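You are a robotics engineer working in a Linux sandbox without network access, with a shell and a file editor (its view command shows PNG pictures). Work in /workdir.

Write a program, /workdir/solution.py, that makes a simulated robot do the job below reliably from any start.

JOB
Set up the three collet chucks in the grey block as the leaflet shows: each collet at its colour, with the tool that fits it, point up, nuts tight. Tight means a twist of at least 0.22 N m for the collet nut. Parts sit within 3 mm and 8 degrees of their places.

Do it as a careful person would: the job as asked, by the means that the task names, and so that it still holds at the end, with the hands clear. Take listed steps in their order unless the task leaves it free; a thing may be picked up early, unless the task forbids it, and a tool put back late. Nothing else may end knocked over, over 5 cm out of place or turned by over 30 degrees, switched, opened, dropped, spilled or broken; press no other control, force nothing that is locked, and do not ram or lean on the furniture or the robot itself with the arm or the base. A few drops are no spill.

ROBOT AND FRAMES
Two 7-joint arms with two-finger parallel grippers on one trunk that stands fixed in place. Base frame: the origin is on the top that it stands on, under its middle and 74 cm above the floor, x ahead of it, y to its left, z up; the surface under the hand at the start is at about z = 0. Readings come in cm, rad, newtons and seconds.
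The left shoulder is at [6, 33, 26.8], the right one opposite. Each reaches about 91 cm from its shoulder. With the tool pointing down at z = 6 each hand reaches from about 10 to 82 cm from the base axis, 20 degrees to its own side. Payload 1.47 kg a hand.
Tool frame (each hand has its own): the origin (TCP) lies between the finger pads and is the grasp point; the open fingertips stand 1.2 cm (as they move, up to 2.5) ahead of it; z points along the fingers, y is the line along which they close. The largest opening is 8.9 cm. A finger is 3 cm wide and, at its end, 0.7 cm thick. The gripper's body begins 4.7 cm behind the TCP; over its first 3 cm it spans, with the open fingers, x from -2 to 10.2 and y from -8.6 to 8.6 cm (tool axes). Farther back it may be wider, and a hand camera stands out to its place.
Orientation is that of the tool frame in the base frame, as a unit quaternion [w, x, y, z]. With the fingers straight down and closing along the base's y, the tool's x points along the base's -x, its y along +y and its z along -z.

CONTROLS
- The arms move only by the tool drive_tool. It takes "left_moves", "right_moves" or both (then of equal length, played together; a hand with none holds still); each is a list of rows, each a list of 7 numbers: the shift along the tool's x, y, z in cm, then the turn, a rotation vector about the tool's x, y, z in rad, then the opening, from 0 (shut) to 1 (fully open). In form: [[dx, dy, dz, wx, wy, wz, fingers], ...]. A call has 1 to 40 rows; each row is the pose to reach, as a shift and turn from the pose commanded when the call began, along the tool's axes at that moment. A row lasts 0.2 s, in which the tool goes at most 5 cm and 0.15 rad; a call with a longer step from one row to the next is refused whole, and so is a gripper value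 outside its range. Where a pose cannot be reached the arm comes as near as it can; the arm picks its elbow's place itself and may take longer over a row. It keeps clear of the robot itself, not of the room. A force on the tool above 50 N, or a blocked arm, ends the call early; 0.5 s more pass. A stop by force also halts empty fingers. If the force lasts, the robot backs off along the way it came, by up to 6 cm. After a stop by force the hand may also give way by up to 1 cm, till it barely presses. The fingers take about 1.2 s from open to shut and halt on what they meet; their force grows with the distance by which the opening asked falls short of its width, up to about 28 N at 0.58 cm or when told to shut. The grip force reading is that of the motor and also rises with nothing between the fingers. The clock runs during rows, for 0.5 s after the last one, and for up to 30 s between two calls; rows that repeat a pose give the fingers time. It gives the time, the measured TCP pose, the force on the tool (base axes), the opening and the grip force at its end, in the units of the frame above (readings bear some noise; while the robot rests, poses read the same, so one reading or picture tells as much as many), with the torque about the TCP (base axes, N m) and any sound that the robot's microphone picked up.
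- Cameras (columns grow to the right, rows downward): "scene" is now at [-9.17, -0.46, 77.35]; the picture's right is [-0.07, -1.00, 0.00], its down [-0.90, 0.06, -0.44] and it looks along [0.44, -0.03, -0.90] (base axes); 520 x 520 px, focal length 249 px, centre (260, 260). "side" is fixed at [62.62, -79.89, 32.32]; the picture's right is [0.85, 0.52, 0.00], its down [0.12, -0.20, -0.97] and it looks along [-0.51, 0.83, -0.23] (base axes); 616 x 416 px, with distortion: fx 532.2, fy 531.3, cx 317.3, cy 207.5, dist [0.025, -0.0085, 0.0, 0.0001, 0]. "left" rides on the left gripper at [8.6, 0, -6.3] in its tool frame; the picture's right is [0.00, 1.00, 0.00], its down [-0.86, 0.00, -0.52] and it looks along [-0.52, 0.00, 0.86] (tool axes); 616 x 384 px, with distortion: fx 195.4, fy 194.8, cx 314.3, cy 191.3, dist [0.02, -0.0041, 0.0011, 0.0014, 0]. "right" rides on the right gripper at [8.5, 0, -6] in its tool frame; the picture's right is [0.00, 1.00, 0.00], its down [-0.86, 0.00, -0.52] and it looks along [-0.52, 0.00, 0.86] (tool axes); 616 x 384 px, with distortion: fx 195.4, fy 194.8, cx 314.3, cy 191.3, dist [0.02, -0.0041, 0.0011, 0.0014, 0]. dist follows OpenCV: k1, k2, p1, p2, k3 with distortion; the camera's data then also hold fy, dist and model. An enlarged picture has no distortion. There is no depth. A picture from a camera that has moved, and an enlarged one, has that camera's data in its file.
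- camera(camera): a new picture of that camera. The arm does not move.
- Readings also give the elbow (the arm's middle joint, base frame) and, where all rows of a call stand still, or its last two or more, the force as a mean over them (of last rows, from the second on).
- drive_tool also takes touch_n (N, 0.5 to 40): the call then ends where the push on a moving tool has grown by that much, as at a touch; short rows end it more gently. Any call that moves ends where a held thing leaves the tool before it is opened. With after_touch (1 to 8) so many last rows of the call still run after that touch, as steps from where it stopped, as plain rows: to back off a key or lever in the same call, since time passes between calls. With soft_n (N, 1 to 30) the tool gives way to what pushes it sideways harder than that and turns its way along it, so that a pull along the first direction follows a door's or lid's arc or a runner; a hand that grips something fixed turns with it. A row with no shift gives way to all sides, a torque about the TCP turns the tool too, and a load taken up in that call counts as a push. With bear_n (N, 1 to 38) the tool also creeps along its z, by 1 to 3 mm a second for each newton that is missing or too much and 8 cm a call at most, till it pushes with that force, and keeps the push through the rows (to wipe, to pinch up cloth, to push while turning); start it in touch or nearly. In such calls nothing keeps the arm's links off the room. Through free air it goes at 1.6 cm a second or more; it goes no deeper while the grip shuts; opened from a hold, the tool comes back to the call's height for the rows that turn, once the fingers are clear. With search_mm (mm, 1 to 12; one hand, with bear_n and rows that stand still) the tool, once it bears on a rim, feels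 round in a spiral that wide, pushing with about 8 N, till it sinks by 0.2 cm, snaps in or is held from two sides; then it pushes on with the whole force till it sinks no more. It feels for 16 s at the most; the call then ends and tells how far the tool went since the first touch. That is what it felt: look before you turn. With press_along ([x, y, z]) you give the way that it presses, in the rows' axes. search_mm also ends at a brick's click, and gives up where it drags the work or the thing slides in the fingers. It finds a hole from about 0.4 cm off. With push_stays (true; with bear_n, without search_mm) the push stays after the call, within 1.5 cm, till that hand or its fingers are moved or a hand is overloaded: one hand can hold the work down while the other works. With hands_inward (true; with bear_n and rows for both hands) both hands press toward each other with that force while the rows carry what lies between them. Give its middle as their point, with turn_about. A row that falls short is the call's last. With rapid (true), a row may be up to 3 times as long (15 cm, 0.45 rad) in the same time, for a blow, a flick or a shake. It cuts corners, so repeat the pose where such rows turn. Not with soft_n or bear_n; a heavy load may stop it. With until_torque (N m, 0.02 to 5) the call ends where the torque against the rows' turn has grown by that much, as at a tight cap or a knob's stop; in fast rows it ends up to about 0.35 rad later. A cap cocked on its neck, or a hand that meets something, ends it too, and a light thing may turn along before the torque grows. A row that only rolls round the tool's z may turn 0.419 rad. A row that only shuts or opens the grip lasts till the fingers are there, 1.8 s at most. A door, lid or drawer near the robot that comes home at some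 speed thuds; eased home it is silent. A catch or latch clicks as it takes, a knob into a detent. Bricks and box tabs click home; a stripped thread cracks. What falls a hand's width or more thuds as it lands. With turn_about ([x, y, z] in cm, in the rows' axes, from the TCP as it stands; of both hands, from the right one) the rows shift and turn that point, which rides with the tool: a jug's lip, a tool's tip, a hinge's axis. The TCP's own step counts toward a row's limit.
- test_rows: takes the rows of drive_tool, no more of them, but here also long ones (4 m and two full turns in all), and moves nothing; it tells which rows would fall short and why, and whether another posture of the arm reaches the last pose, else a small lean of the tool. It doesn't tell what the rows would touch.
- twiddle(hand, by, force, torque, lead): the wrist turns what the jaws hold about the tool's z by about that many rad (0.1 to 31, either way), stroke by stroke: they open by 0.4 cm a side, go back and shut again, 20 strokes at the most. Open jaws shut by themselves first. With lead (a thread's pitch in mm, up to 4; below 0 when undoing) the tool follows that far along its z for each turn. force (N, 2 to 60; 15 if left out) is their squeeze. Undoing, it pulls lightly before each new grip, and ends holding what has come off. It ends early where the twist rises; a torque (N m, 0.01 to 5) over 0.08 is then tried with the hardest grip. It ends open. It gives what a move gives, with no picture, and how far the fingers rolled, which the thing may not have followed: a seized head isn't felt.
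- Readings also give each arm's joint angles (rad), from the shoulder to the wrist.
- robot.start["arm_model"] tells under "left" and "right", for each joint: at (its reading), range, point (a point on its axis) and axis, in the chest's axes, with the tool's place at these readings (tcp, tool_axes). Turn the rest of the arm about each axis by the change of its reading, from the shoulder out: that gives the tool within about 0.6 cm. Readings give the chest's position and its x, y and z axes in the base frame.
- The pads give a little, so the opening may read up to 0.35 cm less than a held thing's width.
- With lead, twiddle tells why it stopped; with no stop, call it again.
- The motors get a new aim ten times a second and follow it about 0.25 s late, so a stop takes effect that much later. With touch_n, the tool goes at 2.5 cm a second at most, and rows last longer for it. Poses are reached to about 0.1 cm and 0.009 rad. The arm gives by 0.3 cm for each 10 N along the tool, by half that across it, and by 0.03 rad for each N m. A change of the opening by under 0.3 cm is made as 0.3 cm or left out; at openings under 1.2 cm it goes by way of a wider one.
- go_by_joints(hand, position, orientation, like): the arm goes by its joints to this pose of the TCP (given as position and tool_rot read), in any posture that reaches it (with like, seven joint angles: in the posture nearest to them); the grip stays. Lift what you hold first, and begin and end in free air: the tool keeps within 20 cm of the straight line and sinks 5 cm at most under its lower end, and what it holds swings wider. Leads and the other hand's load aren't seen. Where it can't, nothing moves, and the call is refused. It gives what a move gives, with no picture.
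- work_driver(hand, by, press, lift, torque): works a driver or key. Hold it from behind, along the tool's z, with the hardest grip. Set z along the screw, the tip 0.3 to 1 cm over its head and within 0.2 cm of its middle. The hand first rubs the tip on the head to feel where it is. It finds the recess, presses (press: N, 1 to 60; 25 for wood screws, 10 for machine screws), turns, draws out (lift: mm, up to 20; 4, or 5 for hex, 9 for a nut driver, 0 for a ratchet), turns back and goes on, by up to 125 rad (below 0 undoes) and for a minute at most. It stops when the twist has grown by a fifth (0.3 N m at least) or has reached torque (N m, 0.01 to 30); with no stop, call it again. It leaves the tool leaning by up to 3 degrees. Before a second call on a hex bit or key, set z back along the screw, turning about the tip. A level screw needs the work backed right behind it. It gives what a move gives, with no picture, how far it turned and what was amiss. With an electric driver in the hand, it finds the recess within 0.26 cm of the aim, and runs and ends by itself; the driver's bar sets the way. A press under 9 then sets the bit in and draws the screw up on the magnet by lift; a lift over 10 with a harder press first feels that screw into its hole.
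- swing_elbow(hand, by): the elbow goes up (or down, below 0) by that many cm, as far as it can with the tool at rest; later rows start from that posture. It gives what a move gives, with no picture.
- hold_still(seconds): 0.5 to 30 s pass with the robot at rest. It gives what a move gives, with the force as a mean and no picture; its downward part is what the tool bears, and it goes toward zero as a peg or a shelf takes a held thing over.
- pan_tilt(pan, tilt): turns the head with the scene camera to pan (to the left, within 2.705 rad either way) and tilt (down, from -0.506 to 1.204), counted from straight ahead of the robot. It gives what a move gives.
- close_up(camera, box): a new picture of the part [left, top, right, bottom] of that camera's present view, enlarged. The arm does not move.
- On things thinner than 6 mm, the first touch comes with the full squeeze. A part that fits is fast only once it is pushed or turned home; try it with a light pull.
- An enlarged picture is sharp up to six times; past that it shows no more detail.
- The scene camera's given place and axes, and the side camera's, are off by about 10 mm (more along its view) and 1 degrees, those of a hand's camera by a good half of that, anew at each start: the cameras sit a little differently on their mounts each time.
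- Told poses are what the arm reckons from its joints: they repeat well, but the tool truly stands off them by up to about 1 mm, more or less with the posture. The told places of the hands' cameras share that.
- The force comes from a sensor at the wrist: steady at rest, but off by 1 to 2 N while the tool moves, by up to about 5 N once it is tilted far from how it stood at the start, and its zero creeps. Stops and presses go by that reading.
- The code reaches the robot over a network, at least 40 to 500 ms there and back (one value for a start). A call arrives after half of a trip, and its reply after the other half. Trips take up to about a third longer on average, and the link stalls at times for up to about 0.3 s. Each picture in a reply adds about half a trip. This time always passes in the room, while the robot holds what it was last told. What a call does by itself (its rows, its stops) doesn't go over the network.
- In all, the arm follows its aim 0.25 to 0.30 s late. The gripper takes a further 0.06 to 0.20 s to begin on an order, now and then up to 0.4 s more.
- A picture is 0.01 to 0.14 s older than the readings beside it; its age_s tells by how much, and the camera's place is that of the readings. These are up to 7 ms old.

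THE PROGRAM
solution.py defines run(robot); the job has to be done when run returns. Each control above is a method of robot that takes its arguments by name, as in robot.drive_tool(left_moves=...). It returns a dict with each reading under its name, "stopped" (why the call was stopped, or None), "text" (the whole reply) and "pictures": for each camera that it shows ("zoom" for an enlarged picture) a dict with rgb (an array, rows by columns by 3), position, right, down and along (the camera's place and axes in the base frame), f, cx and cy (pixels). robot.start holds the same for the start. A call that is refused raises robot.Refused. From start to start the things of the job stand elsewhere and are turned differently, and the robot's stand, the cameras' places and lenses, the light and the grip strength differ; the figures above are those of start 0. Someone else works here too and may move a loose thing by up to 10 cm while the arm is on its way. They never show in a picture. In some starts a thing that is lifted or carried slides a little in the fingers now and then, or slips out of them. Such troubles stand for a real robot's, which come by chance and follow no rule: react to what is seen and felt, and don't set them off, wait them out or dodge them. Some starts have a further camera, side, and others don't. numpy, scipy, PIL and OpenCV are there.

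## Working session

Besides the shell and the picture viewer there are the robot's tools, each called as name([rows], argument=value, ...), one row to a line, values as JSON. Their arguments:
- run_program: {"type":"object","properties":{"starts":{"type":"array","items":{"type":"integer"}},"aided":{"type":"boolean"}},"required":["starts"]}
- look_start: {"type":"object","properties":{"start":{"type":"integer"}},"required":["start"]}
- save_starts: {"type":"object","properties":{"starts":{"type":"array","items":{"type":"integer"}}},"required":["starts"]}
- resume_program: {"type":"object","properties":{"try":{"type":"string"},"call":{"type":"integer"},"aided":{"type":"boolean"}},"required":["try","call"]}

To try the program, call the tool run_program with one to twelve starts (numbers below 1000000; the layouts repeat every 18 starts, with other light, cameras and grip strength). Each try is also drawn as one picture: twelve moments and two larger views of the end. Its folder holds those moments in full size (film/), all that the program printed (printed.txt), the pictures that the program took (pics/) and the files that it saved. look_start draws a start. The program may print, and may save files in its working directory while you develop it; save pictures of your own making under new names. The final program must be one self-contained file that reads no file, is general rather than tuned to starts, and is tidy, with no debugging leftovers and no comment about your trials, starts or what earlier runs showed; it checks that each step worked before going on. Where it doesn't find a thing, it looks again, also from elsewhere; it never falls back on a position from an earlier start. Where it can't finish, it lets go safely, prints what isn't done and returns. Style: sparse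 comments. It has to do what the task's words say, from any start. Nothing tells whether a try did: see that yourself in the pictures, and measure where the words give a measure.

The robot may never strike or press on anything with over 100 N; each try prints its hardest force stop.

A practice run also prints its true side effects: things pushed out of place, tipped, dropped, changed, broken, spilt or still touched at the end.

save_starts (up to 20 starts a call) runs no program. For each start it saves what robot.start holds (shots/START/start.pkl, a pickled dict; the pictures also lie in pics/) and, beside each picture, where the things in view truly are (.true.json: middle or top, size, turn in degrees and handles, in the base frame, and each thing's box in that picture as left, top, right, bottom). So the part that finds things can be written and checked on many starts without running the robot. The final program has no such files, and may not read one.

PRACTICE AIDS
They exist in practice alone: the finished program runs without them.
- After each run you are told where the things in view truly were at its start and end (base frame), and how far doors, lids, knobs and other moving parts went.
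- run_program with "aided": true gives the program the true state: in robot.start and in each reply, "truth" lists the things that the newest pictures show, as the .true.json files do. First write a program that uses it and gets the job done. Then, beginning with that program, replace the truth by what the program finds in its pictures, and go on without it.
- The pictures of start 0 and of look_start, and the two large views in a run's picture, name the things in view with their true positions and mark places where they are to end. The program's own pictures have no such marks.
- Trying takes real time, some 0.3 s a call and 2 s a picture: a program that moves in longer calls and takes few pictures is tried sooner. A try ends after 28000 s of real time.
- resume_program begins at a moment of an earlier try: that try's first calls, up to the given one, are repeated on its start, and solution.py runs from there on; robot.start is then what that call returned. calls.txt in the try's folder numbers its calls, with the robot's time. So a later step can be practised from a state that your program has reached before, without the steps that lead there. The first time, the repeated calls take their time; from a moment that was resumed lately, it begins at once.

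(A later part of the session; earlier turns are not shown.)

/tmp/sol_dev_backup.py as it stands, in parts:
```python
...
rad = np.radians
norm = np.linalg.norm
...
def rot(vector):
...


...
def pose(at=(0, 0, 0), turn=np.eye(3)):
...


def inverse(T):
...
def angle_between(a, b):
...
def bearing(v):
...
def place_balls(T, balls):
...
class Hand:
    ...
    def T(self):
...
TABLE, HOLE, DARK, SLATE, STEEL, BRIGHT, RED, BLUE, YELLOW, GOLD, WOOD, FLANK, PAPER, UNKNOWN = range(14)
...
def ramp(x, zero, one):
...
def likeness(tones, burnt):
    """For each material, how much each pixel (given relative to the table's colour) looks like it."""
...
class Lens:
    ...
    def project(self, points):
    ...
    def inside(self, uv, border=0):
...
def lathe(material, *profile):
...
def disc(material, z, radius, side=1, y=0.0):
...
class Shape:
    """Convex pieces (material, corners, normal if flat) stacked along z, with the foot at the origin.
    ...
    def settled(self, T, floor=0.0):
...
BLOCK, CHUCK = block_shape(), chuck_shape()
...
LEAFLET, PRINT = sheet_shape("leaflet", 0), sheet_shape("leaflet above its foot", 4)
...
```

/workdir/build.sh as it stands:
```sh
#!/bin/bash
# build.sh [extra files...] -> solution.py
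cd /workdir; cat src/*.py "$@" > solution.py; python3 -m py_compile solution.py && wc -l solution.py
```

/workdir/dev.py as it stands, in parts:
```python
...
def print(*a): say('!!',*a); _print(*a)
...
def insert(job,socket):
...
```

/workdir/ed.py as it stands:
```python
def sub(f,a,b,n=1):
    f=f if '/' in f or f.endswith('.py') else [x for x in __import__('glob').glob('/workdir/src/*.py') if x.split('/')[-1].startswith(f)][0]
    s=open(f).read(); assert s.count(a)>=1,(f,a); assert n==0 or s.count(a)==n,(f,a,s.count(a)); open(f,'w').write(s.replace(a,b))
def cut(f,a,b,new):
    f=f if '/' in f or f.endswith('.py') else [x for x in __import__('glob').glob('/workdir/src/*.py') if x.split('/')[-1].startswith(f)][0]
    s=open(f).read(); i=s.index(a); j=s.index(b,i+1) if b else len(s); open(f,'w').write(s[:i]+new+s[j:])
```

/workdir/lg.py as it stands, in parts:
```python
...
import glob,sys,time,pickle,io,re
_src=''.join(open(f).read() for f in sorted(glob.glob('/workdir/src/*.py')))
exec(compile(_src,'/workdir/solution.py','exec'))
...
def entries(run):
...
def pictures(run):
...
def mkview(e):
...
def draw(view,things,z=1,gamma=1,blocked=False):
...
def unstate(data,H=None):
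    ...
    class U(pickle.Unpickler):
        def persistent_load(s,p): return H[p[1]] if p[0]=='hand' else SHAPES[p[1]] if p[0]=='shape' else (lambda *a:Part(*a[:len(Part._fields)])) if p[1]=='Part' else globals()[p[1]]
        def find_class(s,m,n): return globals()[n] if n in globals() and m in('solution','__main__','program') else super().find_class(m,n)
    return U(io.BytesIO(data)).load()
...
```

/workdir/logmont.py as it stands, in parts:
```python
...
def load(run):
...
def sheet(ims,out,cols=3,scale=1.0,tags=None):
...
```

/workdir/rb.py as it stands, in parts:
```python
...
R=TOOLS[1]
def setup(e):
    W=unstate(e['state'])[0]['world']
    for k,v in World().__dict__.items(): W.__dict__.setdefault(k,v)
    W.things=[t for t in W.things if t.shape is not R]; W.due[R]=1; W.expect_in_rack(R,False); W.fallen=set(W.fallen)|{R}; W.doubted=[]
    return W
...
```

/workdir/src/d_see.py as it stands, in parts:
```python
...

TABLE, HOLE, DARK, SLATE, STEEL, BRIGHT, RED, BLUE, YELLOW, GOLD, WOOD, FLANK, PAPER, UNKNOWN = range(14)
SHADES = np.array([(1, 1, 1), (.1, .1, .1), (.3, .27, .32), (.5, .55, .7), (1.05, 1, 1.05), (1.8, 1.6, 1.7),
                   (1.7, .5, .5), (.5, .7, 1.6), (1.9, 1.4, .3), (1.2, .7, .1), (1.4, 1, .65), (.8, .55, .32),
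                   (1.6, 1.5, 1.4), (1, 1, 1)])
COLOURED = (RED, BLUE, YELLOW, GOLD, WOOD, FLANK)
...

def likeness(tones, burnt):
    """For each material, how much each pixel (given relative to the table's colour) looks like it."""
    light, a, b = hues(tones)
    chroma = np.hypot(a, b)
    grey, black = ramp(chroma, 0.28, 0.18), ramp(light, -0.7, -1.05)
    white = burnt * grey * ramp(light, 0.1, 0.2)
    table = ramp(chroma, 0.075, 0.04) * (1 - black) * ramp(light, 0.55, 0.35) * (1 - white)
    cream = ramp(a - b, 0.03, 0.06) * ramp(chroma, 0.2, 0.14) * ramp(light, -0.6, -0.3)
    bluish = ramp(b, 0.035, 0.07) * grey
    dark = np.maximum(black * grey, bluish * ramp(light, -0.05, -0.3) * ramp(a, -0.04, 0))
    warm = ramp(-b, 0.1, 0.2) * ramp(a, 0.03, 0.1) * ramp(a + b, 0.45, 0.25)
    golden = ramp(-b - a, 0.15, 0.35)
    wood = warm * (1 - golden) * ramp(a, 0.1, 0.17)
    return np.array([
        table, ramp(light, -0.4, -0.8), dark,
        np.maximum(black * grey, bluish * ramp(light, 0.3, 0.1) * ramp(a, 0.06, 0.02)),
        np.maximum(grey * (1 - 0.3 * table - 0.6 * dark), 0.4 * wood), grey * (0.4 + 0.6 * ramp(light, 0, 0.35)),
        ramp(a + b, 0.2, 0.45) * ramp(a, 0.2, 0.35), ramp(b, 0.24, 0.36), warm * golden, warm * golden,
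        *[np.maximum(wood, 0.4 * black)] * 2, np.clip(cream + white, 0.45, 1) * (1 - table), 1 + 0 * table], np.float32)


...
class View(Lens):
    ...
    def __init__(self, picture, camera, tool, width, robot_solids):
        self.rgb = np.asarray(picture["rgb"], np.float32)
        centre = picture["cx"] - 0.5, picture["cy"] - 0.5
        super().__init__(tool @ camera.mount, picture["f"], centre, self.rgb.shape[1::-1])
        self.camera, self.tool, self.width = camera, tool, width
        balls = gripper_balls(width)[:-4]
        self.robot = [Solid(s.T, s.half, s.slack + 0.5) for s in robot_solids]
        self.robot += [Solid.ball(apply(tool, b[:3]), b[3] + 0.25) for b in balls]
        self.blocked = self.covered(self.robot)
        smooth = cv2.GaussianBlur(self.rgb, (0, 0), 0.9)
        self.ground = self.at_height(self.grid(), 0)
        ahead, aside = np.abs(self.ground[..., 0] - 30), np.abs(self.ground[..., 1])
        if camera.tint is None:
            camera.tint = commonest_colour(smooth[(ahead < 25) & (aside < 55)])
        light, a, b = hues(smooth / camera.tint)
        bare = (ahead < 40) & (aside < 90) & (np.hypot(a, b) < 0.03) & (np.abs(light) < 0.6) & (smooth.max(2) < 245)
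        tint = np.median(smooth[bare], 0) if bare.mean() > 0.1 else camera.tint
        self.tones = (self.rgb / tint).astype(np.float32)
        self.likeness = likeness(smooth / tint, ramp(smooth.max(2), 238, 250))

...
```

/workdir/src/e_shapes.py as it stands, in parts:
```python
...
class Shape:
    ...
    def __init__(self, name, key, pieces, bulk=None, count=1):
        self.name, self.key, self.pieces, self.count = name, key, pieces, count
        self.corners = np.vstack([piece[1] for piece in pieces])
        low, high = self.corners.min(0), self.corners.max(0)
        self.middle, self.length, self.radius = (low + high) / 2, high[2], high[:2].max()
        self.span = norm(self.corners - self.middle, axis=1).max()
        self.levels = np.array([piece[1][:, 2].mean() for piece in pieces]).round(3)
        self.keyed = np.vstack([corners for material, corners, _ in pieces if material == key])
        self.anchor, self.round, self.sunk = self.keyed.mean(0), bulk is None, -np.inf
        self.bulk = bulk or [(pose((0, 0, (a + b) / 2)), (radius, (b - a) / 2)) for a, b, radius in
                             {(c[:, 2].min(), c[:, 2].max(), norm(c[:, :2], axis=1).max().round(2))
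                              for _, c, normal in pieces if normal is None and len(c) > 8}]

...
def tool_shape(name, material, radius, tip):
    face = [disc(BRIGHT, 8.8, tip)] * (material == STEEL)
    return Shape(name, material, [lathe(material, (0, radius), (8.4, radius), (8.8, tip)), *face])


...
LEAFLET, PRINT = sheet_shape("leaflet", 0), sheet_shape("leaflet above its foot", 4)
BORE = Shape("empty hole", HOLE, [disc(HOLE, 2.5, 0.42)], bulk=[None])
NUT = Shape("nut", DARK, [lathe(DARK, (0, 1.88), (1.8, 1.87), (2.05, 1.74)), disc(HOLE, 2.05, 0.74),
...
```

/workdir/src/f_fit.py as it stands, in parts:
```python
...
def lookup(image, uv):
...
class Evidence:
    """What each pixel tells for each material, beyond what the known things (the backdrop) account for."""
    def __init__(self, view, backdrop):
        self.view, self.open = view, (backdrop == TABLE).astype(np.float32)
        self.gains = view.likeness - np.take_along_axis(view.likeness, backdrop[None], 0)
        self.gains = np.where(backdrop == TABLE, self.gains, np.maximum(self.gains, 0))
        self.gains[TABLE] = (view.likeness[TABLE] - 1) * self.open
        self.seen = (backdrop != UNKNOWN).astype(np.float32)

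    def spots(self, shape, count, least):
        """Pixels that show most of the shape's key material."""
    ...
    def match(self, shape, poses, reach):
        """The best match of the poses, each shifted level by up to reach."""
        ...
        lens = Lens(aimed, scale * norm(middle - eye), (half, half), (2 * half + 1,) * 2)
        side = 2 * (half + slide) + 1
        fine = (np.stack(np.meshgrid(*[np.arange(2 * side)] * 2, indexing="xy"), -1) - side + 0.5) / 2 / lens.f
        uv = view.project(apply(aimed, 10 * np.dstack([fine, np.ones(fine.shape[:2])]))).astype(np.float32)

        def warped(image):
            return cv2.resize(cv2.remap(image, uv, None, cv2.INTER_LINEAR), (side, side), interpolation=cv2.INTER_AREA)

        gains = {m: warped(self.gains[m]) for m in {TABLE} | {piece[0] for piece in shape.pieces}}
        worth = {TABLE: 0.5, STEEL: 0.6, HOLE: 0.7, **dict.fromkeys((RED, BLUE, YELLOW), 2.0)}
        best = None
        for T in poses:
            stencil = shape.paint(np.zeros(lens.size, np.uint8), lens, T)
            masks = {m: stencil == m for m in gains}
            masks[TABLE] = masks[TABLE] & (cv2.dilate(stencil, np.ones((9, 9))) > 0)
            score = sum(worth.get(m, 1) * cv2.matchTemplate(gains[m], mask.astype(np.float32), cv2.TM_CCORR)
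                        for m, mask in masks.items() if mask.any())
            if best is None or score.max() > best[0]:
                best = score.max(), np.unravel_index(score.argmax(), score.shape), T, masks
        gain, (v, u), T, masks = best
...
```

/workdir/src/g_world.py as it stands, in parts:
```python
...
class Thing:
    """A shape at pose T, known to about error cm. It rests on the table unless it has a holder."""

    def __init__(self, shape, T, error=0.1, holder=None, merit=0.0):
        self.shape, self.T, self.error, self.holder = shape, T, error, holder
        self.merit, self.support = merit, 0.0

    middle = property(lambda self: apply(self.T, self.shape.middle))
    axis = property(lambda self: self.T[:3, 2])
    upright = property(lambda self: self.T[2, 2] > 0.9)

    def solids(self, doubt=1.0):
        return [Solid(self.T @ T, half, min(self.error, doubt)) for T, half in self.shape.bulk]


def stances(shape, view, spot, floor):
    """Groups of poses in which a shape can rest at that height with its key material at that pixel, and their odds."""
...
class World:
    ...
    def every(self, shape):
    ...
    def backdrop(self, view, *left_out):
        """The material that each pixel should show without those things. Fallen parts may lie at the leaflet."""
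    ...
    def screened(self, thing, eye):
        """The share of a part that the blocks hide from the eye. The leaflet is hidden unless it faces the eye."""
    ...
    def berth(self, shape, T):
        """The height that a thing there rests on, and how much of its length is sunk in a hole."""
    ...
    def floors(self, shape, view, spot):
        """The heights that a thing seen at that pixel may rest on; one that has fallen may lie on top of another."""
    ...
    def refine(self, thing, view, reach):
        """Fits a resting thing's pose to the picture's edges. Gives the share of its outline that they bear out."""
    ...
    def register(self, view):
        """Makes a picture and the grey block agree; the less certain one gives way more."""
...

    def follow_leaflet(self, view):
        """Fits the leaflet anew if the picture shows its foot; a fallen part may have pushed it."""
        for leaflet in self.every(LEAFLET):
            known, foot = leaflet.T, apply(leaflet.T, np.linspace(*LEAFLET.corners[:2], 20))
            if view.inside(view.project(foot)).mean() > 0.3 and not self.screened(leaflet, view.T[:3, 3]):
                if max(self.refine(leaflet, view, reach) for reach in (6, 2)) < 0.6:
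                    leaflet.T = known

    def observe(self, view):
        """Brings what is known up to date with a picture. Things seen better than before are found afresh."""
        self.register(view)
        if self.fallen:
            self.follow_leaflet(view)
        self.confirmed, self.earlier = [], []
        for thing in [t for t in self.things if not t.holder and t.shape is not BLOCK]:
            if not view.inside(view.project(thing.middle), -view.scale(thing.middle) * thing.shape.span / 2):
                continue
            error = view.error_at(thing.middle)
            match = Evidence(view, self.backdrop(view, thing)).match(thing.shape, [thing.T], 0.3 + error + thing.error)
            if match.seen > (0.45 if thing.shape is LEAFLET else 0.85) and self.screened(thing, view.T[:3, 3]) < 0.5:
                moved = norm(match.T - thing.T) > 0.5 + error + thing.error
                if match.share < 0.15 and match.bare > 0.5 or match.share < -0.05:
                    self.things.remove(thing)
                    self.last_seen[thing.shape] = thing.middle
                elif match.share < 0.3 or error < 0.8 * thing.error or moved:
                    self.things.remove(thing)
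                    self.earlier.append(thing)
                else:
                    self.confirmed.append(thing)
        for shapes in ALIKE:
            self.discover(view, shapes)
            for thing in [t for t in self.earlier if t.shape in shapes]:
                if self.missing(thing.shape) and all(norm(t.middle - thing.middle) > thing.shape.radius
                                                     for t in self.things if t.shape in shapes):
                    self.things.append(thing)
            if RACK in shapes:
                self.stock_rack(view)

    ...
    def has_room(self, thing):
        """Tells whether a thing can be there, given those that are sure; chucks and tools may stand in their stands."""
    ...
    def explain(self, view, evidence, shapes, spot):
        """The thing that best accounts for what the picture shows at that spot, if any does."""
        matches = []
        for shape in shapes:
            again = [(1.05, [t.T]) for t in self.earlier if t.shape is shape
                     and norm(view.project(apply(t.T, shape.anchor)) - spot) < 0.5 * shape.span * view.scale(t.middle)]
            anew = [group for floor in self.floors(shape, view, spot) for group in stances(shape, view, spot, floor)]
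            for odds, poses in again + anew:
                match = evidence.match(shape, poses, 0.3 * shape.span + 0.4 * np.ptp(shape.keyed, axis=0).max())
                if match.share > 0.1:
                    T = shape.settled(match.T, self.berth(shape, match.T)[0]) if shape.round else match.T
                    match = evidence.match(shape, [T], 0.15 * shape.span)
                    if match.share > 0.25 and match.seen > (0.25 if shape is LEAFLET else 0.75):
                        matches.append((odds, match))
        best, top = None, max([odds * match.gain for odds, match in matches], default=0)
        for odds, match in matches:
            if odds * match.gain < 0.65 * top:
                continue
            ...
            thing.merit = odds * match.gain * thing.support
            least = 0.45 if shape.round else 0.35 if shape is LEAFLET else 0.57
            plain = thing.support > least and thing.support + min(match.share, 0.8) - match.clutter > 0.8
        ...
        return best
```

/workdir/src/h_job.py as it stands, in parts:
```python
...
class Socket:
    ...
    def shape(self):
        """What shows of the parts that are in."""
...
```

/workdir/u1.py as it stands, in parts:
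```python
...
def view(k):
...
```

```bash
cd /workdir && cat > /tmp/e.py <<'EOF'
import sys; sys.path.insert(0,'/workdir')
from ed import *
cut('g_','''    def follow_leaflet''','''    def observe''','''    def follow_leaflet(self, view):
        """Moves the leaflet's foot to where the picture shows the bare table end; a falling part may have pushed it."""
        for leaflet in self.every(LEAFLET):
            moves = np.array(list(itertools.product(np.arange(-9, 9.1, 0.5), range(-6, 7), range(-16, 17, 2))))
            poses = np.array([leaflet.T @ pose((x, y, 0), rot(Z * rad(yaw))) for x, y, yaw in moves])
            uv = view.project(place_balls(poses, LEAFLET_FOOT))
            seen = view.inside(uv) & (lookup(self.backdrop(view, leaflet), uv) == TABLE)
            wrong = np.abs(lookup(view.likeness[TABLE], uv) - (LEAFLET_FOOT[:, 2] == 0))
            wrong = ((wrong * seen).sum(1) + 1) / (seen.sum(1) + 2)
            effort = norm(moves * (1, 1, 0.3), axis=1)
            best, here = (wrong + 0.012 * effort).argmin(), effort.argmin()
            if min(seen[[best, here]].mean(1)) > 0.2 and wrong[best] < 0.2 and not self.screened(leaflet, view.T[:3, 3]):
                leaflet.T = poses[best]

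''')
sub('e_','''BORE = Shape(''','''LEAFLET_FOOT = np.array([(x, y, z) for y in np.linspace(-20.5, 20.5, 30)  # just before the sheet and just on it
                         for x, z in ((-11.2, 0), (-10.2, 0), (-9.4, 0.5), (-9, 1.2))]
                        + [(-9.2, side * y, 0) for side in (-1, 1) for y in np.arange(21.7, 25, 0.7)])
BORE = Shape(''')
EOF
python3 /tmp/e.py
cat > lf3.py <<'EOF'
# sequential leaflet following on logged pictures
from lg import *
import multiprocessing as mp, os
cv2.setNumThreads(1)
def one(run):
    P=pictures(run); T=None; s=''; last=None; tr=None; worst=0; t0=time.time(); k=0
    obs={e['drawn'] for e in entries(run) if 'drawn' in e and len(e['things'])>3}
    for n,e in P.items():
        t=[t for t in e.get('truth') or [] if 'leaflet' in t['name']]
        if t: tr=t[0]
        if n not in obs or not e.get('state'): continue
        W=unstate(e['state'])[0]['world']; L=W.every(LEAFLET)
        for a,b in World().__dict__.items(): W.__dict__.setdefault(a,b)
        if not L or not tr or not W.every(BLOCK): continue
        if T is not None: L[0].T=T
        v=mkview(e); W.fallen={CHUCK}; W.register(v); W.follow_leaflet(v); T=L[0].T; k+=1
        true=pose((*tr['centre'][:2],0),rot(Z*rad(tr['yaw']+90))); D=inverse(true)@T
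        cur=f'({D[0,3]:.1f},{D[1,3]:.1f},{np.degrees(bearing(D[:3,0])):.0f})'
        if cur!=last: s+=f' p{n}:{cur}'
        last=cur
    return f'{run} [{(time.time()-t0)/max(k,1):.1f}s]{s}'
if __name__=='__main__':
    runs=[d.split('/')[-1].replace('_start','_') for a in sys.argv[1:] for d in sorted(glob.glob(f'/workdir/runs/{a.replace("_","_start")}*'))]
    with mp.Pool(2) as p: print('\n'.join(p.map(one,runs,1)))
EOF
export OMP_NUM_THREADS=1 OPENBLAS_NUM_THREADS=1; time python3 lf3.py 053 032_113
```

```text
053_455 [0.4s] p11:(0.3,-0.6,2) p20:(0.2,0.4,-0) p26:(0.4,-0.5,2) p27:(0.4,-0.5,-0) p34:(0.3,-0.5,-0)
053_456 [0.4s] p5:(-0.1,0.1,0) p15:(0.4,0.1,0) p24:(-7.3,1.7,-13) p28:(0.0,0.1,-1) p74:(-0.5,0.1,-1)
053_457 [0.4s] p6:(0.4,-1.5,0) p22:(-0.1,-1.5,0) p36:(0.3,0.5,0) p56:(-0.2,-0.5,0) p59:(0.3,-0.5,0) p63:(-0.2,-0.5,0) p65:(0.3,-0.5,0) p66:(-0.2,-0.5,0) p78:(0.3,-0.5,0) p102:(0.5,-0.7,0) p103:(-0.0,0.3,0) p113:(-0.5,0.3,0) p116:(-0.0,0.3,-2) p125:(-0.0,-0.7,0) p128:(-0.0,0.3,-2) p130:(-0.5,0.3,-2) p137:(-0.0,0.3,0) p142:(0.5,0.3,0) p156:(-0.0,0.3,0) p168:(0.5,0.3,0) p172:(-0.0,-0.7,0) p185:(-0.0,-0.7,-2) p186:(0.5,-0.7,-2) p193:(-0.0,-0.7,-2) p195:(-0.0,0.3,0) p200:(0.5,0.3,0) p201:(-0.0,0.3,0) p205:(-0.0,0.3,-2) p213:(0.5,0.2,0)
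053_458 [0.4s] p6:(1.3,-0.9,0) p12:(0.3,0.1,0)
053_459 [0.4s] p7:(1.3,-0.7,0) p12:(0.8,-0.7,2) p14:(0.8,0.3,2) p25:(0.3,0.3,0) p65:(-0.2,1.3,0) p68:(0.3,0.3,0) p73:(-0.2,1.3,-4) p75:(-0.2,1.3,-2) p78:(-0.2,0.3,-2)
053_460 [0.4s] p9:(-0.1,-0.0,0) p26:(0.4,-0.0,0) p64:(0.2,-0.0,-1) p65:(0.5,-0.1,-1) p66:(0.1,-0.2,-2) p67:(0.6,-0.2,-2) p72:(0.1,-0.2,0) p78:(-0.0,-0.2,0) p84:(0.3,-0.2,0)
053_461 [0.4s] p5:(0.1,-0.1,-0) p6:(-0.4,-0.1,-0) p28:(0.1,-0.1,-0)
053_462 [0.4s] p6:(0.6,-0.6,3) p15:(1.0,0.4,3) p21:(-0.4,-1.6,-0) p22:(0.6,-0.6,-0) p24:(0.1,0.4,-0) p48:(0.1,0.4,2) p53:(0.6,0.5,2) p56:(0.1,0.4,-0) p73:(0.1,-0.6,-0) p78:(0.1,0.4,-0) p96:(-0.9,0.4,2) p99:(0.1,0.5,-0) p130:(-0.4,0.5,2)
053_463 [0.4s] p6:(0.3,0.4,-2) p13:(-0.2,0.4,-2) p17:(-0.7,0.4,-2) p23:(-0.2,0.4,0) p33:(0.3,-0.6,0) p40:(0.3,0.4,0) p42:(0.2,0.4,0) p55:(0.2,-0.6,0) p73:(0.2,0.4,0)
053_465 [0.4s] p6:(1.3,1.0,0) p10:(0.3,-0.0,0) p68:(0.3,1.0,0) p75:(0.3,-0.0,0) p99:(-0.2,1.0,0)
053_466 [0.4s] p11:(0.5,-1.7,2) p47:(-0.0,-1.7,0) p57:(-0.0,0.3,0) p60:(0.5,-0.7,0) p66:(-0.0,0.3,0) p84:(1.0,0.3,-4) p85:(-0.0,0.4,0)
053_467 [0.4s] p6:(0.5,-0.0,2) p11:(-0.0,-0.1,-0) p70:(-0.1,-0.8,-1) p71:(0.0,0.1,-0)
032_113 [0.4s] p5:(-0.4,-0.2,-0) p6:(0.1,-0.2,-0) p18:(-5.4,0.1,7) p20:(-0.8,-0.4,-3) p23:(0.2,-0.5,1)
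real	2m13.335s
user	4m8.894s
sys	0m7.241s
```

```bash
cd /workdir && export OMP_NUM_THREADS=1 OPENBLAS_NUM_THREADS=1; python3 u4.py | tail -14; time python3 lf3.py 046 047 048 043 > /tmp/lf.txt; python3 - <<'EOF'
import re
for l in open('/tmp/lf.txt'):
    m=re.findall(r'p(\d+):\(([-\d.]+),([-\d.]+),([-\d]+)\)',l)
    bad=[x for x in m[1:] if abs(float(x[1]))>1.3 or abs(float(x[2]))>2.1 or abs(int(x[3]))>4]
    if bad: print(l.split()[0],m[0],bad)
print('done')
EOF
```

```text
172 0.7 [('leaflet', [64.2, -13.7, 13.2], -9, 0.0), ('chuck', [58.1, 6.3, 2.3], -87, np.float64(0.75))]
183 1.0 [('leaflet', [60.8, -12.6, 13.2], -5, 0.0)]
225 0.7 [('leaflet', [64.2, -13.7, 13.2], -9, 0.0), ('chuck', [58.1, 6.2, 2.3], -86, np.float64(0.8))]
258 0.7 [('leaflet', [65.1, -14.9, 13.2], -7, 0.0), ('chuck', [58.3, 4.4, 2.3], -88, np.float64(0.55))]
293 0.35 [('leaflet', [65.6, -15.1, 13.2], -3, 0.0), ('chuck', [58.0, 4.9, 2.2], -86, np.float64(0.62))]
310 0.6 [('leaflet', [65.0, -15.9, 13.2], -7, 0.0), ('chuck', [59.0, 2.9, 2.4], 97, np.float64(0.57))]
328 0.95 [('leaflet', [64.5, -15.9, 13.2], -7, 0.0), ('chuck', [58.5, 1.9, 2.3], 92, np.float64(0.59))]
372 0.85 [('leaflet', [64.2, -13.8, 13.2], -7, 0.0)]
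386 0.55 [('leaflet', [65.3, -11.9, 13.2], -7, 0.0), ('chuck', [58.5, 4.5, 2.2], -87, np.float64(0.68))]
397 1.0 [('leaflet', [60.8, -12.6, 13.2], -5, 0.0)]
449 0.95 [('leaflet', [64.1, -14.7, 13.2], -9, 0.0), ('chuck', [57.6, 4.4, 2.3], -83, np.float64(0.61))]
470 0.3 [('leaflet', [67.6, -9.7, 13.2], 5, 0.0), ('chuck', [58.7, 6.2, 2.3], -89, np.float64(0.67))]
494 0.9 [('leaflet', [60.8, -12.6, 13.2], -5, 0.0)]
500 0.85 [('leaflet', [64.0, -15.7, 13.2], -9, 0.0), ('chuck', [57.7, 6.0, 2.3], -90, np.float64(0.7))]
048_440 ('6', '0.6', '-1.3', '4') [('8', '0.6', '-1.3', '6')]
done
real	2m42.332s
user	5m7.813s
sys	0m8.041s
```

```bash
cd /workdir && cat > /tmp/e.py <<'EOF'
import sys; sys.path.insert(0,'/workdir')
from ed import *
cut('g_','''    def follow_leaflet''','''    def observe''','''    def follow_leaflet(self, view):
        """Moves the leaflet's foot to where the picture shows the bare table end; it is light and easily pushed."""
        for leaflet in [t for t in self.every(LEAFLET) if not self.screened(t, view.T[:3, 3])]:
            moves = np.array(list(itertools.product(np.arange(-9, 9.1, 0.5), range(-6, 7), range(-16, 17, 2))))
            poses = np.array([leaflet.T @ pose((x, y, 0), rot(Z * rad(yaw))) for x, y, yaw in moves])
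            uv = view.project(place_balls(poses, LEAFLET_FOOT))
            seen = view.inside(uv) & (lookup(self.backdrop(view, leaflet), uv) == TABLE)
            wrong = np.abs(lookup(view.likeness[TABLE], uv) - (LEAFLET_FOOT[:, 2] == 0))
            wrong = ((wrong * seen).sum(1) + 1) / (seen.sum(1) + 2)
            effort = norm(moves * (1, 1, 0.3), axis=1)
            best, here = (wrong + 0.012 * effort).argmin(), effort.argmin()
            if min(seen[[best, here]].mean(1)) > 0.2 and wrong[best] < 0.2:
                leaflet.T = poses[best]

''')
sub('g_','''        if self.fallen:
            self.follow_leaflet(view)
''','''        self.follow_leaflet(view)
''')
sub('d_','PAPER, UNKNOWN = range(14)','PAPER, UNKNOWN, GLINT = range(15)')
sub('d_','(1.6, 1.5, 1.4), (1, 1, 1)])','(1.6, 1.5, 1.4), (1, 1, 1), (1.8, 1.6, 1.7)])')
sub('d_','''def likeness(tones, burnt):
    """For each material, how much each pixel (given relative to the table's colour) looks like it."""
''','''def glints(light, scale):
    """How far each pixel belongs to a narrow streak or spot that is brighter than the table; scale is in px/cm."""
    fine, wide = (np.ones((2 * int(cm * np.clip(scale, 4, 40)) + 1,) * 2, np.uint8) for cm in (0.15, 0.75))
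    light = cv2.morphologyEx(light, cv2.MORPH_CLOSE, fine)
    return ramp(cv2.morphologyEx(light, cv2.MORPH_TOPHAT, wide), 0.07, 0.2) * ramp(light, 0, 0.12)


def likeness(tones, burnt, scale):
    """For each material, how much each pixel (given relative to the table's colour) looks like it."""
''')
sub('d_','''np.clip(cream + white, 0.45, 1) * (1 - table), 1 + 0 * table], np.float32)''','''np.clip(cream + white, 0.45, 1) * (1 - table), 1 + 0 * table,
        glints(light, scale) * ramp(chroma, 0.33, 0.25)], np.float32)''')
sub('d_','''likeness(smooth / tint, ramp(smooth.max(2), 238, 250))''','''likeness(smooth / tint, ramp(smooth.max(2), 238, 250), self.f / (self.T[2, 3] - 2))''')
sub('e_','''    face = [disc(BRIGHT, 8.8, tip)] * (material == STEEL)
    return Shape(name, material, [lathe(material, (0, radius), (8.4, radius), (8.8, tip)), *face])
''','''    shank = lathe(material, (0, radius), (8.4, radius), (8.8, tip))
    return Shape(name, GLINT, [shank, disc(GLINT, 8.8, tip)]) if material == STEEL else Shape(name, material, [shank])
''')
sub('f_','''        self.seen = (backdrop''','''        self.gains[GLINT] = view.likeness[GLINT] * np.isin(backdrop, (TABLE, SLATE, WOOD, FLANK))
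        self.seen = (backdrop''')
sub('f_','''        gains = {m: warped(self.gains[m]) for m in {TABLE} | {piece[0] for piece in shape.pieces}}
        worth = {TABLE: 0.5, STEEL: 0.6, HOLE: 0.7, **dict''','''        gains = {m: warped(self.gains[m]) for m in {TABLE} | {piece[0] for piece in shape.pieces}}
        if GLINT in gains:
            gains[STEEL] = gains[GLINT]
        worth = {TABLE: 0.5, STEEL: 0.6, HOLE: 0.7, GLINT: 4, **dict''')
sub('g_','''0.3 * shape.span + 0.4 * np.ptp(shape.keyed, axis=0).max())''','''0.3 * shape.span + 0.4 * shape.leeway)''')
sub('e_','''        self.anchor, self.round,''','''        self.leeway = self.length if key == GLINT else np.ptp(self.keyed, axis=0).max()
        self.anchor, self.round,''')
EOF
python3 /tmp/e.py; ./build.sh; export OMP_NUM_THREADS=1 OPENBLAS_NUM_THREADS=1; time python3 rb.py pos; time python3 rb.py neg 8
```

```text
2227 solution.py
Counter({'none': 49, 'ok lie': 42, 'miss up': 18, 'ok up': 17, 'FALSE': 9, 'miss lie': 4})
FALSE 030_3:38 053_459:64 053_460:62 053_460:66 053_460:73 053_467:60 053_467:68 053_467:69 053_467:72
miss 053_456:60 053_456:62 053_456:64 053_456:71 053_456:72 053_459:55 053_459:57 053_459:58 053_459:66 053_459:69 053_459:70 053_459:72 053_459:73 053_459:74 053_459:77 053_460:59 053_460:72 053_466:59 053_467:71 053_467:73 053_467:84 053_467:85
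CRASH 
Counter({'none': 96, 'FALSE': 10, 'CRASH AttributeError("\'Thing\' object has no attribute \'merit\'")': 1})
FALSE 032_112:92 032_116:63 032_116:136 032_116:256 040_244:47 043_404:121 046_420:52 047_425:56 047_432:99 053_458:63
miss 
CRASH 028_0:44
real	1m51.381s
user	3m36.504s
sys	0m1.352s

real	1m7.870s
user	2m8.690s
sys	0m2.155s
```

```bash
cd /workdir && cat > rb5.py <<'EOF'
from rb import *
D={(o[0],o[1]):o for o in pickle.load(open('rb.pkl','rb'))}
res=sum([pickle.load(open(f'rb_{w}.pkl','rb')) for w in('pos','neg')],[])
ims=[];tags=[]
for r in res:
    if not r[3].startswith(sys.argv[1]): continue
    e=D[r[0],r[1]][3]; v=mkview(e); t=[t for t in e['truth'] if t['name']=='silver reamer']
    P=r[4][0] if r[4] else np.array(t[0]['centre'])
    im=draw(v,r[5]); u=np.clip(v.project(P).astype(int),0,v.size-1); im=np.pad(im,((120,120),(120,120),(0,0)))[u[1]:u[1]+240,u[0]:u[0]+240].copy()
    ims.append(im); tags.append(f'{r[0]}:{r[1]} '+(f'{"up" if r[4][1] else "lie"} {r[4][2]} {r[4][3]}' if r[4] else r[3]))
sheet(ims,'/workdir/v/a.png',8,1,tags)
EOF
python3 rb5.py FALSE; cp v/a.png v/b.png; python3 rb5.py miss
```

```text
(no output)
```

View /workdir/v/b.png

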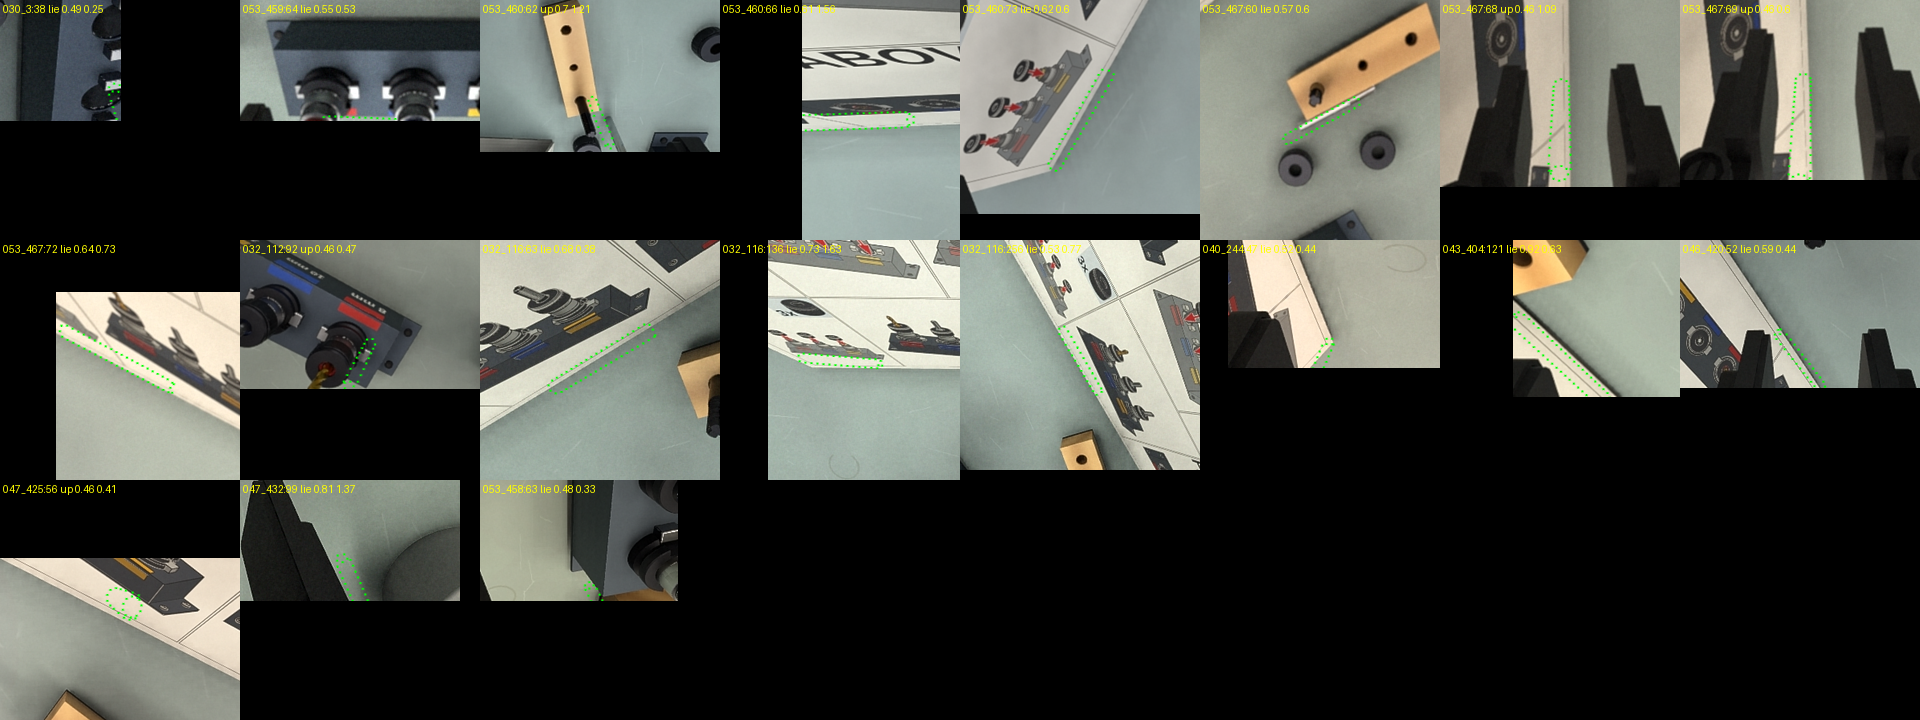

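View /workdir/v/a.png

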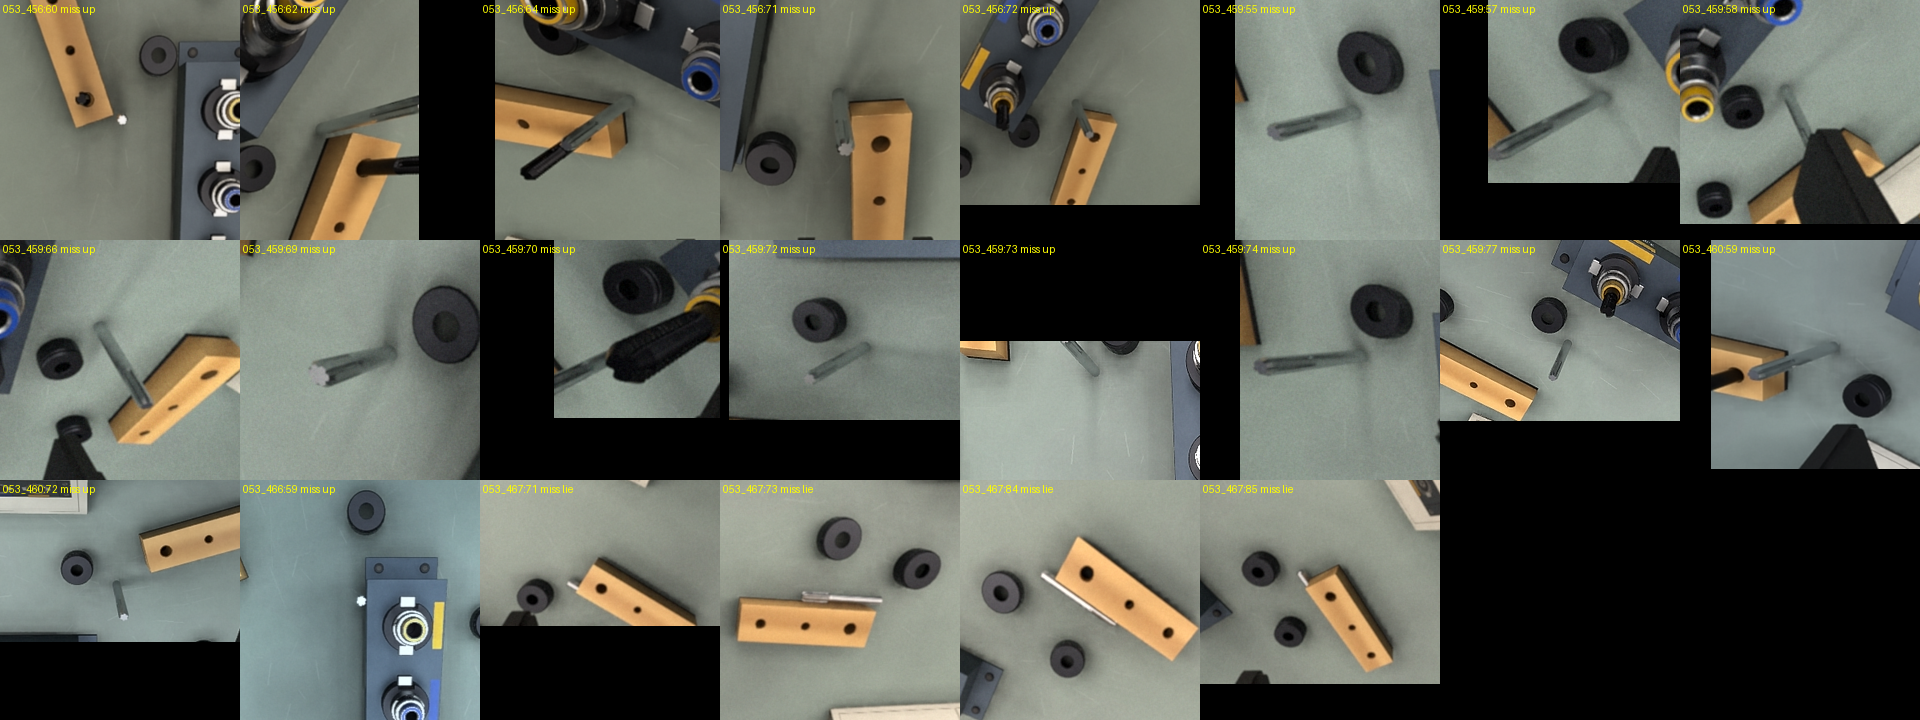

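```bash
cd /workdir && cat > rb6.py <<'EOF'
from rb import *
import lg
D=pickle.load(open('rb.pkl','rb')); out=[]
for run,n,kind,e in D:
    t=[t for t in e['truth'] if t['name']=='silver reamer']
    if kind=='loose' and t[0]['tilt']<45:
        v=mkview(e); tip=np.array(t[0]['centre'])+Z*4.4; u=v.project(tip)
        if v.inside(u,8) and not lookup(v.blocked,u):
            g=cv2.dilate(cv2.blur(v.likeness[GLINT],(3,3)),np.ones((15,15))); out.append((round(np.degrees(angle_between(v.T[:3,3]-tip,Z))),round(float(lookup(g,u)),1),f'{run[-3:]}:{n}'))
print(sorted(out))
D={(o[0],o[1]):o for o in D}
for key in(('053_456',60),('053_466',59),('053_460',72),('053_467',73),('053_467',84),('053_467',60)):
    e=D[key][3]; v=mkview(e); W=setup(e); W.register(v); ev=Evidence(v,W.backdrop(v)); t=[t for t in e['truth'] if t['name']=='silver reamer'][0]; print(key,t['centre'])
    for s in ev.spots(R,7,.07)[:2]:
        for fl in W.floors(R,v,s):
          for odds,poses in stances(R,v,s,fl):
            m=ev.match(R,poses,4.8)
            if m.share>.2:
                T=R.settled(m.T,W.berth(R,m.T)[0]); m=ev.match(R,[T],.66); th=Thing(R,m.T); sup=W.refine(th,v,.5); print('   ',s.round(),fl,th.upright,th.middle,np.round(m[2:],2),'sup %.2f'%sup,W.has_room(th),W.screened(th,v.T[:3,3]))
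EOF
python3 rb6.py
```

```text
[(1, 1.0, '466:59'), (2, 1.0, '456:60'), (2, 1.0, '461:57'), (4, 1.0, '460:57'), (9, 1.0, '456:63'), (14, 1.0, '459:54'), (14, 1.0, '459:56'), (19, 1.0, '459:68'), (25, 1.0, '460:60'), (26, 1.0, '456:66'), (27, 1.0, '459:65'), (28, 0.2, '456:71'), (29, 0.0, '456:72'), (29, 1.0, '460:61'), (29, 1.0, '460:72'), (29, 1.0, '461:58'), (31, 0.0, '459:69'), (32, 1.0, '466:60'), (33, 0.1, '459:77'), (33, 1.0, '456:67'), (34, 1.0, '459:64'), (34, 1.0, '466:62'), (35, 1.0, '459:60'), (35, 1.0, '461:59'), (38, 0.0, '459:72'), (38, 1.0, '460:67'), (41, 0.0, '459:55'), (46, 0.0, '459:74'), (46, 0.0, '460:59'), (47, 0.0, '456:64'), (61, 0.0, '459:66')]
('053_456', 60) [31.7, -26.8, 4.4]
    [312. 222.] 0.0 True [ 31.8  -26.78   4.4 ] [2.46 0.71 1.   0.18 0.06] sup 0.45 True 0.0
    [312. 222.] 5.36 True [ 31.8  -26.78   4.4 ] [2.52 0.72 1.   0.18 0.08] sup 0.45 True 0.0
    [312. 222.] 3 True [ 31.8  -26.78   4.4 ] [2.43 0.69 1.   0.24 0.08] sup 0.45 True 0.0
('053_466', 59) [31.4, -19.8, 4.4]
    [316. 213.] 0.0 False [ 31.36 -21.65   0.5 ] [0.45 0.25 1.   0.66 0.  ] sup 0.51 True 0.5263157894736842
    [316. 213.] 0.0 False [ 31.48 -17.72   0.5 ] [0.45 0.25 1.   0.67 0.  ] sup 0.41 True 0.07894736842105263
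    [316. 213.] 0.0 True [ 31.38 -19.83   4.4 ] [2.42 1.3  1.   0.09 0.  ] sup 0.45 True 0.0
    [316. 213.] 5.36 False [ 31.37 -21.66   0.5 ] [ 0.45  0.26  1.    0.63 -0.  ] sup 0.51 True 0.5263157894736842
    [316. 213.] 5.36 True [ 31.38 -19.83   4.4 ] [2.43 1.01 1.   0.21 0.  ] sup 0.45 True 0.0
('053_460', 72) [37.8, -11.6, 4.4]
    [345. 361.] 0.0 False [ 29.65 -13.42   0.5 ] [1.25 0.52 0.67 0.28 0.02] sup 0.17 True 0.0
    [345. 361.] 0.0 False [30.69 -9.01  0.5 ] [1.05 0.44 0.72 0.34 0.01] sup 0.33 False 0.23684210526315788
    [345. 361.] 0.0 True [ 38.04 -11.51   4.4 ] [ 1.47  0.34  1.    0.61 -0.  ] sup 1.00 True 0.0
    [345. 361.] 3 False [ 31.07 -12.98   0.5 ] [0.32 0.11 0.75 0.68 0.  ] sup 0.26 True 0.0
    [345. 361.] 3 False [ 32.03 -11.9    0.5 ] [0.31 0.1  0.81 0.77 0.  ] sup 0.29 True 0.0
    [345. 361.] 3 True [ 41.11 -11.     4.4 ] [ 0.01  0.    1.    1.   -0.  ] sup 0.20 True 0.0
('053_467', 73) [41.8, -33.3, 0.5]
    [438. 216.] 0.0 False [ 41.81 -33.03   0.5 ] [0.75 0.37 1.   0.18 0.07] sup 0.53 True 0.0
    [438. 216.] 0.0 False [ 41.48 -29.97   0.5 ] [1.36 0.37 1.   0.34 0.08] sup 0.42 True 0.0
    [438. 216.] 3 False [ 41.74 -33.56   0.5 ] [0.59 0.3  1.   0.16 0.08] sup 0.51 True 0.0
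    [438. 216.] 3 False [ 41.49 -29.97   0.5 ] [1.33 0.37 1.   0.34 0.08] sup 0.42 True 0.0
    [456. 218.] 0.0 False [ 41.4  -33.08   0.5 ] [0.77 0.36 1.   0.21 0.07] sup 0.61 True 0.0
    [456. 218.] 0.0 False [ 41.66 -30.2    0.5 ] [1.31 0.37 1.   0.34 0.08] sup 0.29 True 0.0
    [456. 218.] 3 False [ 41.69 -34.12   0.5 ] [0.46 0.23 1.   0.2  0.08] sup 0.43 True 0.0
    [456. 218.] 3 False [ 41.48 -29.97   0.5 ] [1.01 0.3  1.   0.34 0.08] sup 0.42 True 0.0
('053_467', 84) [41.8, -33.3, 0.5]
    [266. 154.] 0.0 False [ 41.62 -33.24   0.5 ] [1.27 0.67 1.   0.22 0.04] sup 0.33 True 0.41025641025641024
    [266. 154.] 0.0 False [ 41.47 -30.38   0.5 ] [0.92 0.44 1.   0.42 0.06] sup 0.29 True 0.1282051282051282
    [266. 154.] 0.0 True [ 42.69 -29.96   4.4 ] [1.33 0.37 1.   0.31 0.12] sup 0.36 True 0.0
    [266. 154.] 3 False [ 41.62 -33.24   0.5 ] [1.28 0.65 1.   0.24 0.04] sup 0.33 True 0.41025641025641024
    [266. 154.] 3 False [ 41.55 -31.17   0.5 ] [0.92 0.43 1.   0.43 0.06] sup 0.29 True 0.3684210526315789
    [266. 154.] 3 True [ 42.68 -29.92   4.4 ] [1.29 0.33 1.   0.36 0.13] sup 0.32 True 0.0
    [ 79. 280.] 0.0 False [ 14.72 -15.67   0.5 ] [ 1.31  0.68  1.    0.47 -0.  ] sup 0.12 True 0.0
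    [ 79. 280.] 0.0 False [ 15.62 -13.69   0.5 ] [1.67 0.46 1.   0.75 0.  ] sup 0.07 True 0.10526315789473684
    [ 79. 280.] 0.0 True [ 25.49 -20.7    9.76] [0.21 0.06 1.   0.83 0.  ] sup 0.05 True 0.0
    [ 79. 280.] 5.36 False [ 18.02 -18.09   0.5 ] [0.06 0.03 1.   0.15 0.02] sup 0.00 True 0.7631578947368421
    [ 79. 280.] 5.36 False [ 19.03 -17.06   0.5 ] [0.17 0.08 1.   0.18 0.01] sup 0.16 True 0.7631578947368421
    [ 79. 280.] 5.36 True [ 29.24 -22.65   9.76] [0.98 0.47 1.   0.32 0.  ] sup 0.27 False 0.0
('053_467', 60) [41.8, -33.3, 0.5]
    [286. 205.] 0.0 False [ 41.74 -33.08   0.5 ] [1.44 0.98 1.   0.23 0.03] sup 0.38 True 0.5897435897435898
    [286. 205.] 0.0 False [ 41.74 -33.07   0.5 ] [1.34 0.82 1.   0.31 0.04] sup 0.39 True 0.6052631578947368
    [286. 205.] 0.0 True [ 43.23 -32.88   7.4 ] [1.32 0.67 1.   0.16 0.09] sup 0.28 True 0.0
    [286. 205.] 3 False [ 42.16 -33.09   0.5 ] [1.28 0.86 1.   0.28 0.02] sup 0.42 False 0.23684210526315788
    [286. 205.] 3 False [ 41.73 -31.88   0.5 ] [1.32 0.82 1.   0.3  0.04] sup 0.41 True 0.5526315789473685
    [286. 205.] 3 True [ 43.17 -32.83   7.4 ] [1.36 0.57 1.   0.23 0.08] sup 0.33 True 0.0
    [296. 201.] 0.0 False [ 41.74 -33.08   0.5 ] [1.44 1.   1.   0.22 0.03] sup 0.38 True 0.5897435897435898
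    [296. 201.] 0.0 False [ 41.74 -33.07   0.5 ] [1.46 0.95 1.   0.24 0.03] sup 0.39 True 0.6052631578947368
    [296. 201.] 0.0 True [ 43.39 -32.38   7.4 ] [1.35 0.59 1.   0.24 0.09] sup 0.21 True 0.0
    [296. 201.] 3 False [ 41.74 -33.08   0.5 ] [1.44 0.94 1.   0.26 0.03] sup 0.38 True 0.5897435897435898
    [296. 201.] 3 False [ 41.74 -33.07   0.5 ] [1.46 0.99 1.   0.22 0.03] sup 0.41 True 0.6052631578947368
    [296. 201.] 3 True [ 43.31 -32.32   7.4 ] [1.43 0.62 1.   0.22 0.1 ] sup 0.22 True 0.0
```

```bash
cd /workdir && cat > /tmp/e.py <<'EOF'
import sys; sys.path.insert(0,'/workdir')
from ed import *
sub('f_','''        self.gains[GLINT] = view.likeness[GLINT] * np.isin(backdrop, (TABLE, SLATE, WOOD, FLANK))
''','''        paper = cv2.dilate(1 * np.isin(backdrop, (PAPER, UNKNOWN)).astype(np.uint8), np.ones((21, 21)), borderValue=1)
        self.gains[GLINT] = view.likeness[GLINT] * np.isin(backdrop, (TABLE, SLATE, WOOD, FLANK)) * (1 - paper)
'''.replace('1 * np','np'))
sub('g_','''            if match.seen > (0.45 if thing.shape is LEAFLET else 0.85) and self.screened(thing, view.T[:3, 3]) < 0.5:
''','''            if thing.faint and match.share < 0.3:
                continue
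            if match.seen > (0.45 if thing.shape is LEAFLET else 0.85) and self.screened(thing, view.T[:3, 3]) < 0.5:
''')
sub('g_','''    upright = property(lambda self: self.T[2, 2] > 0.9)
''','''    upright = property(lambda self: self.T[2, 2] > 0.9)
    faint = property(lambda self: self.upright and self.shape.key == GLINT)  # it mirrors the table; only its tip glints
''')
sub('g_','''least = 0.45 if shape.round else 0.35 if shape is LEAFLET else 0.57''','''least = 0.35 if thing.faint or shape is LEAFLET else 0.45 if shape.round else 0.57''')
sub('rb.py',"    W.things=[t for t in W.things if t.shape is not R]","""    for t in W.things: t.__dict__.setdefault('merit',0); t.__dict__.setdefault('support',0)
    tl=[t for t in e['truth'] if 'leaflet' in t['name']]
    for t in W.every(LEAFLET):
        if tl and norm((t.T[:3,3]-tl[0]['centre'])[:2])>2.5: t.T=pose((*tl[0]['centre'][:2],0),rot(Z*rad(tl[0]['yaw']+90)))
    W.things=[t for t in W.things if t.shape is not R]""")
EOF
python3 /tmp/e.py; ./build.sh; export OMP_NUM_THREADS=1 OPENBLAS_NUM_THREADS=1; python3 rb.py pos; python3 rb.py neg 3; python3 rb5.py FALSE
```

```text
2231 solution.py
Counter({'none': 51, 'ok lie': 42, 'ok up': 19, 'miss up': 17, 'miss lie': 6, 'FALSE': 4})
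FALSE 053_460:62 053_467:60 053_467:71 053_467:87
miss 053_456:62 053_456:64 053_456:71 053_456:72 053_459:55 053_459:57 053_459:58 053_459:64 053_459:66 053_459:69 053_459:70 053_459:72 053_459:73 053_459:74 053_459:77 053_460:59 053_460:72 053_467:68 053_467:69 053_467:72 053_467:73 053_467:84 053_467:85
CRASH 
Counter({'none': 272, 'FALSE': 12})
FALSE 032_115:115 032_118:94 043_404:67 043_404:86 043_404:176 043_404:206 043_404:215 043_404:224 043_409:76 044_404:14 048_444:50 053_458:63
miss 
CRASH 
```

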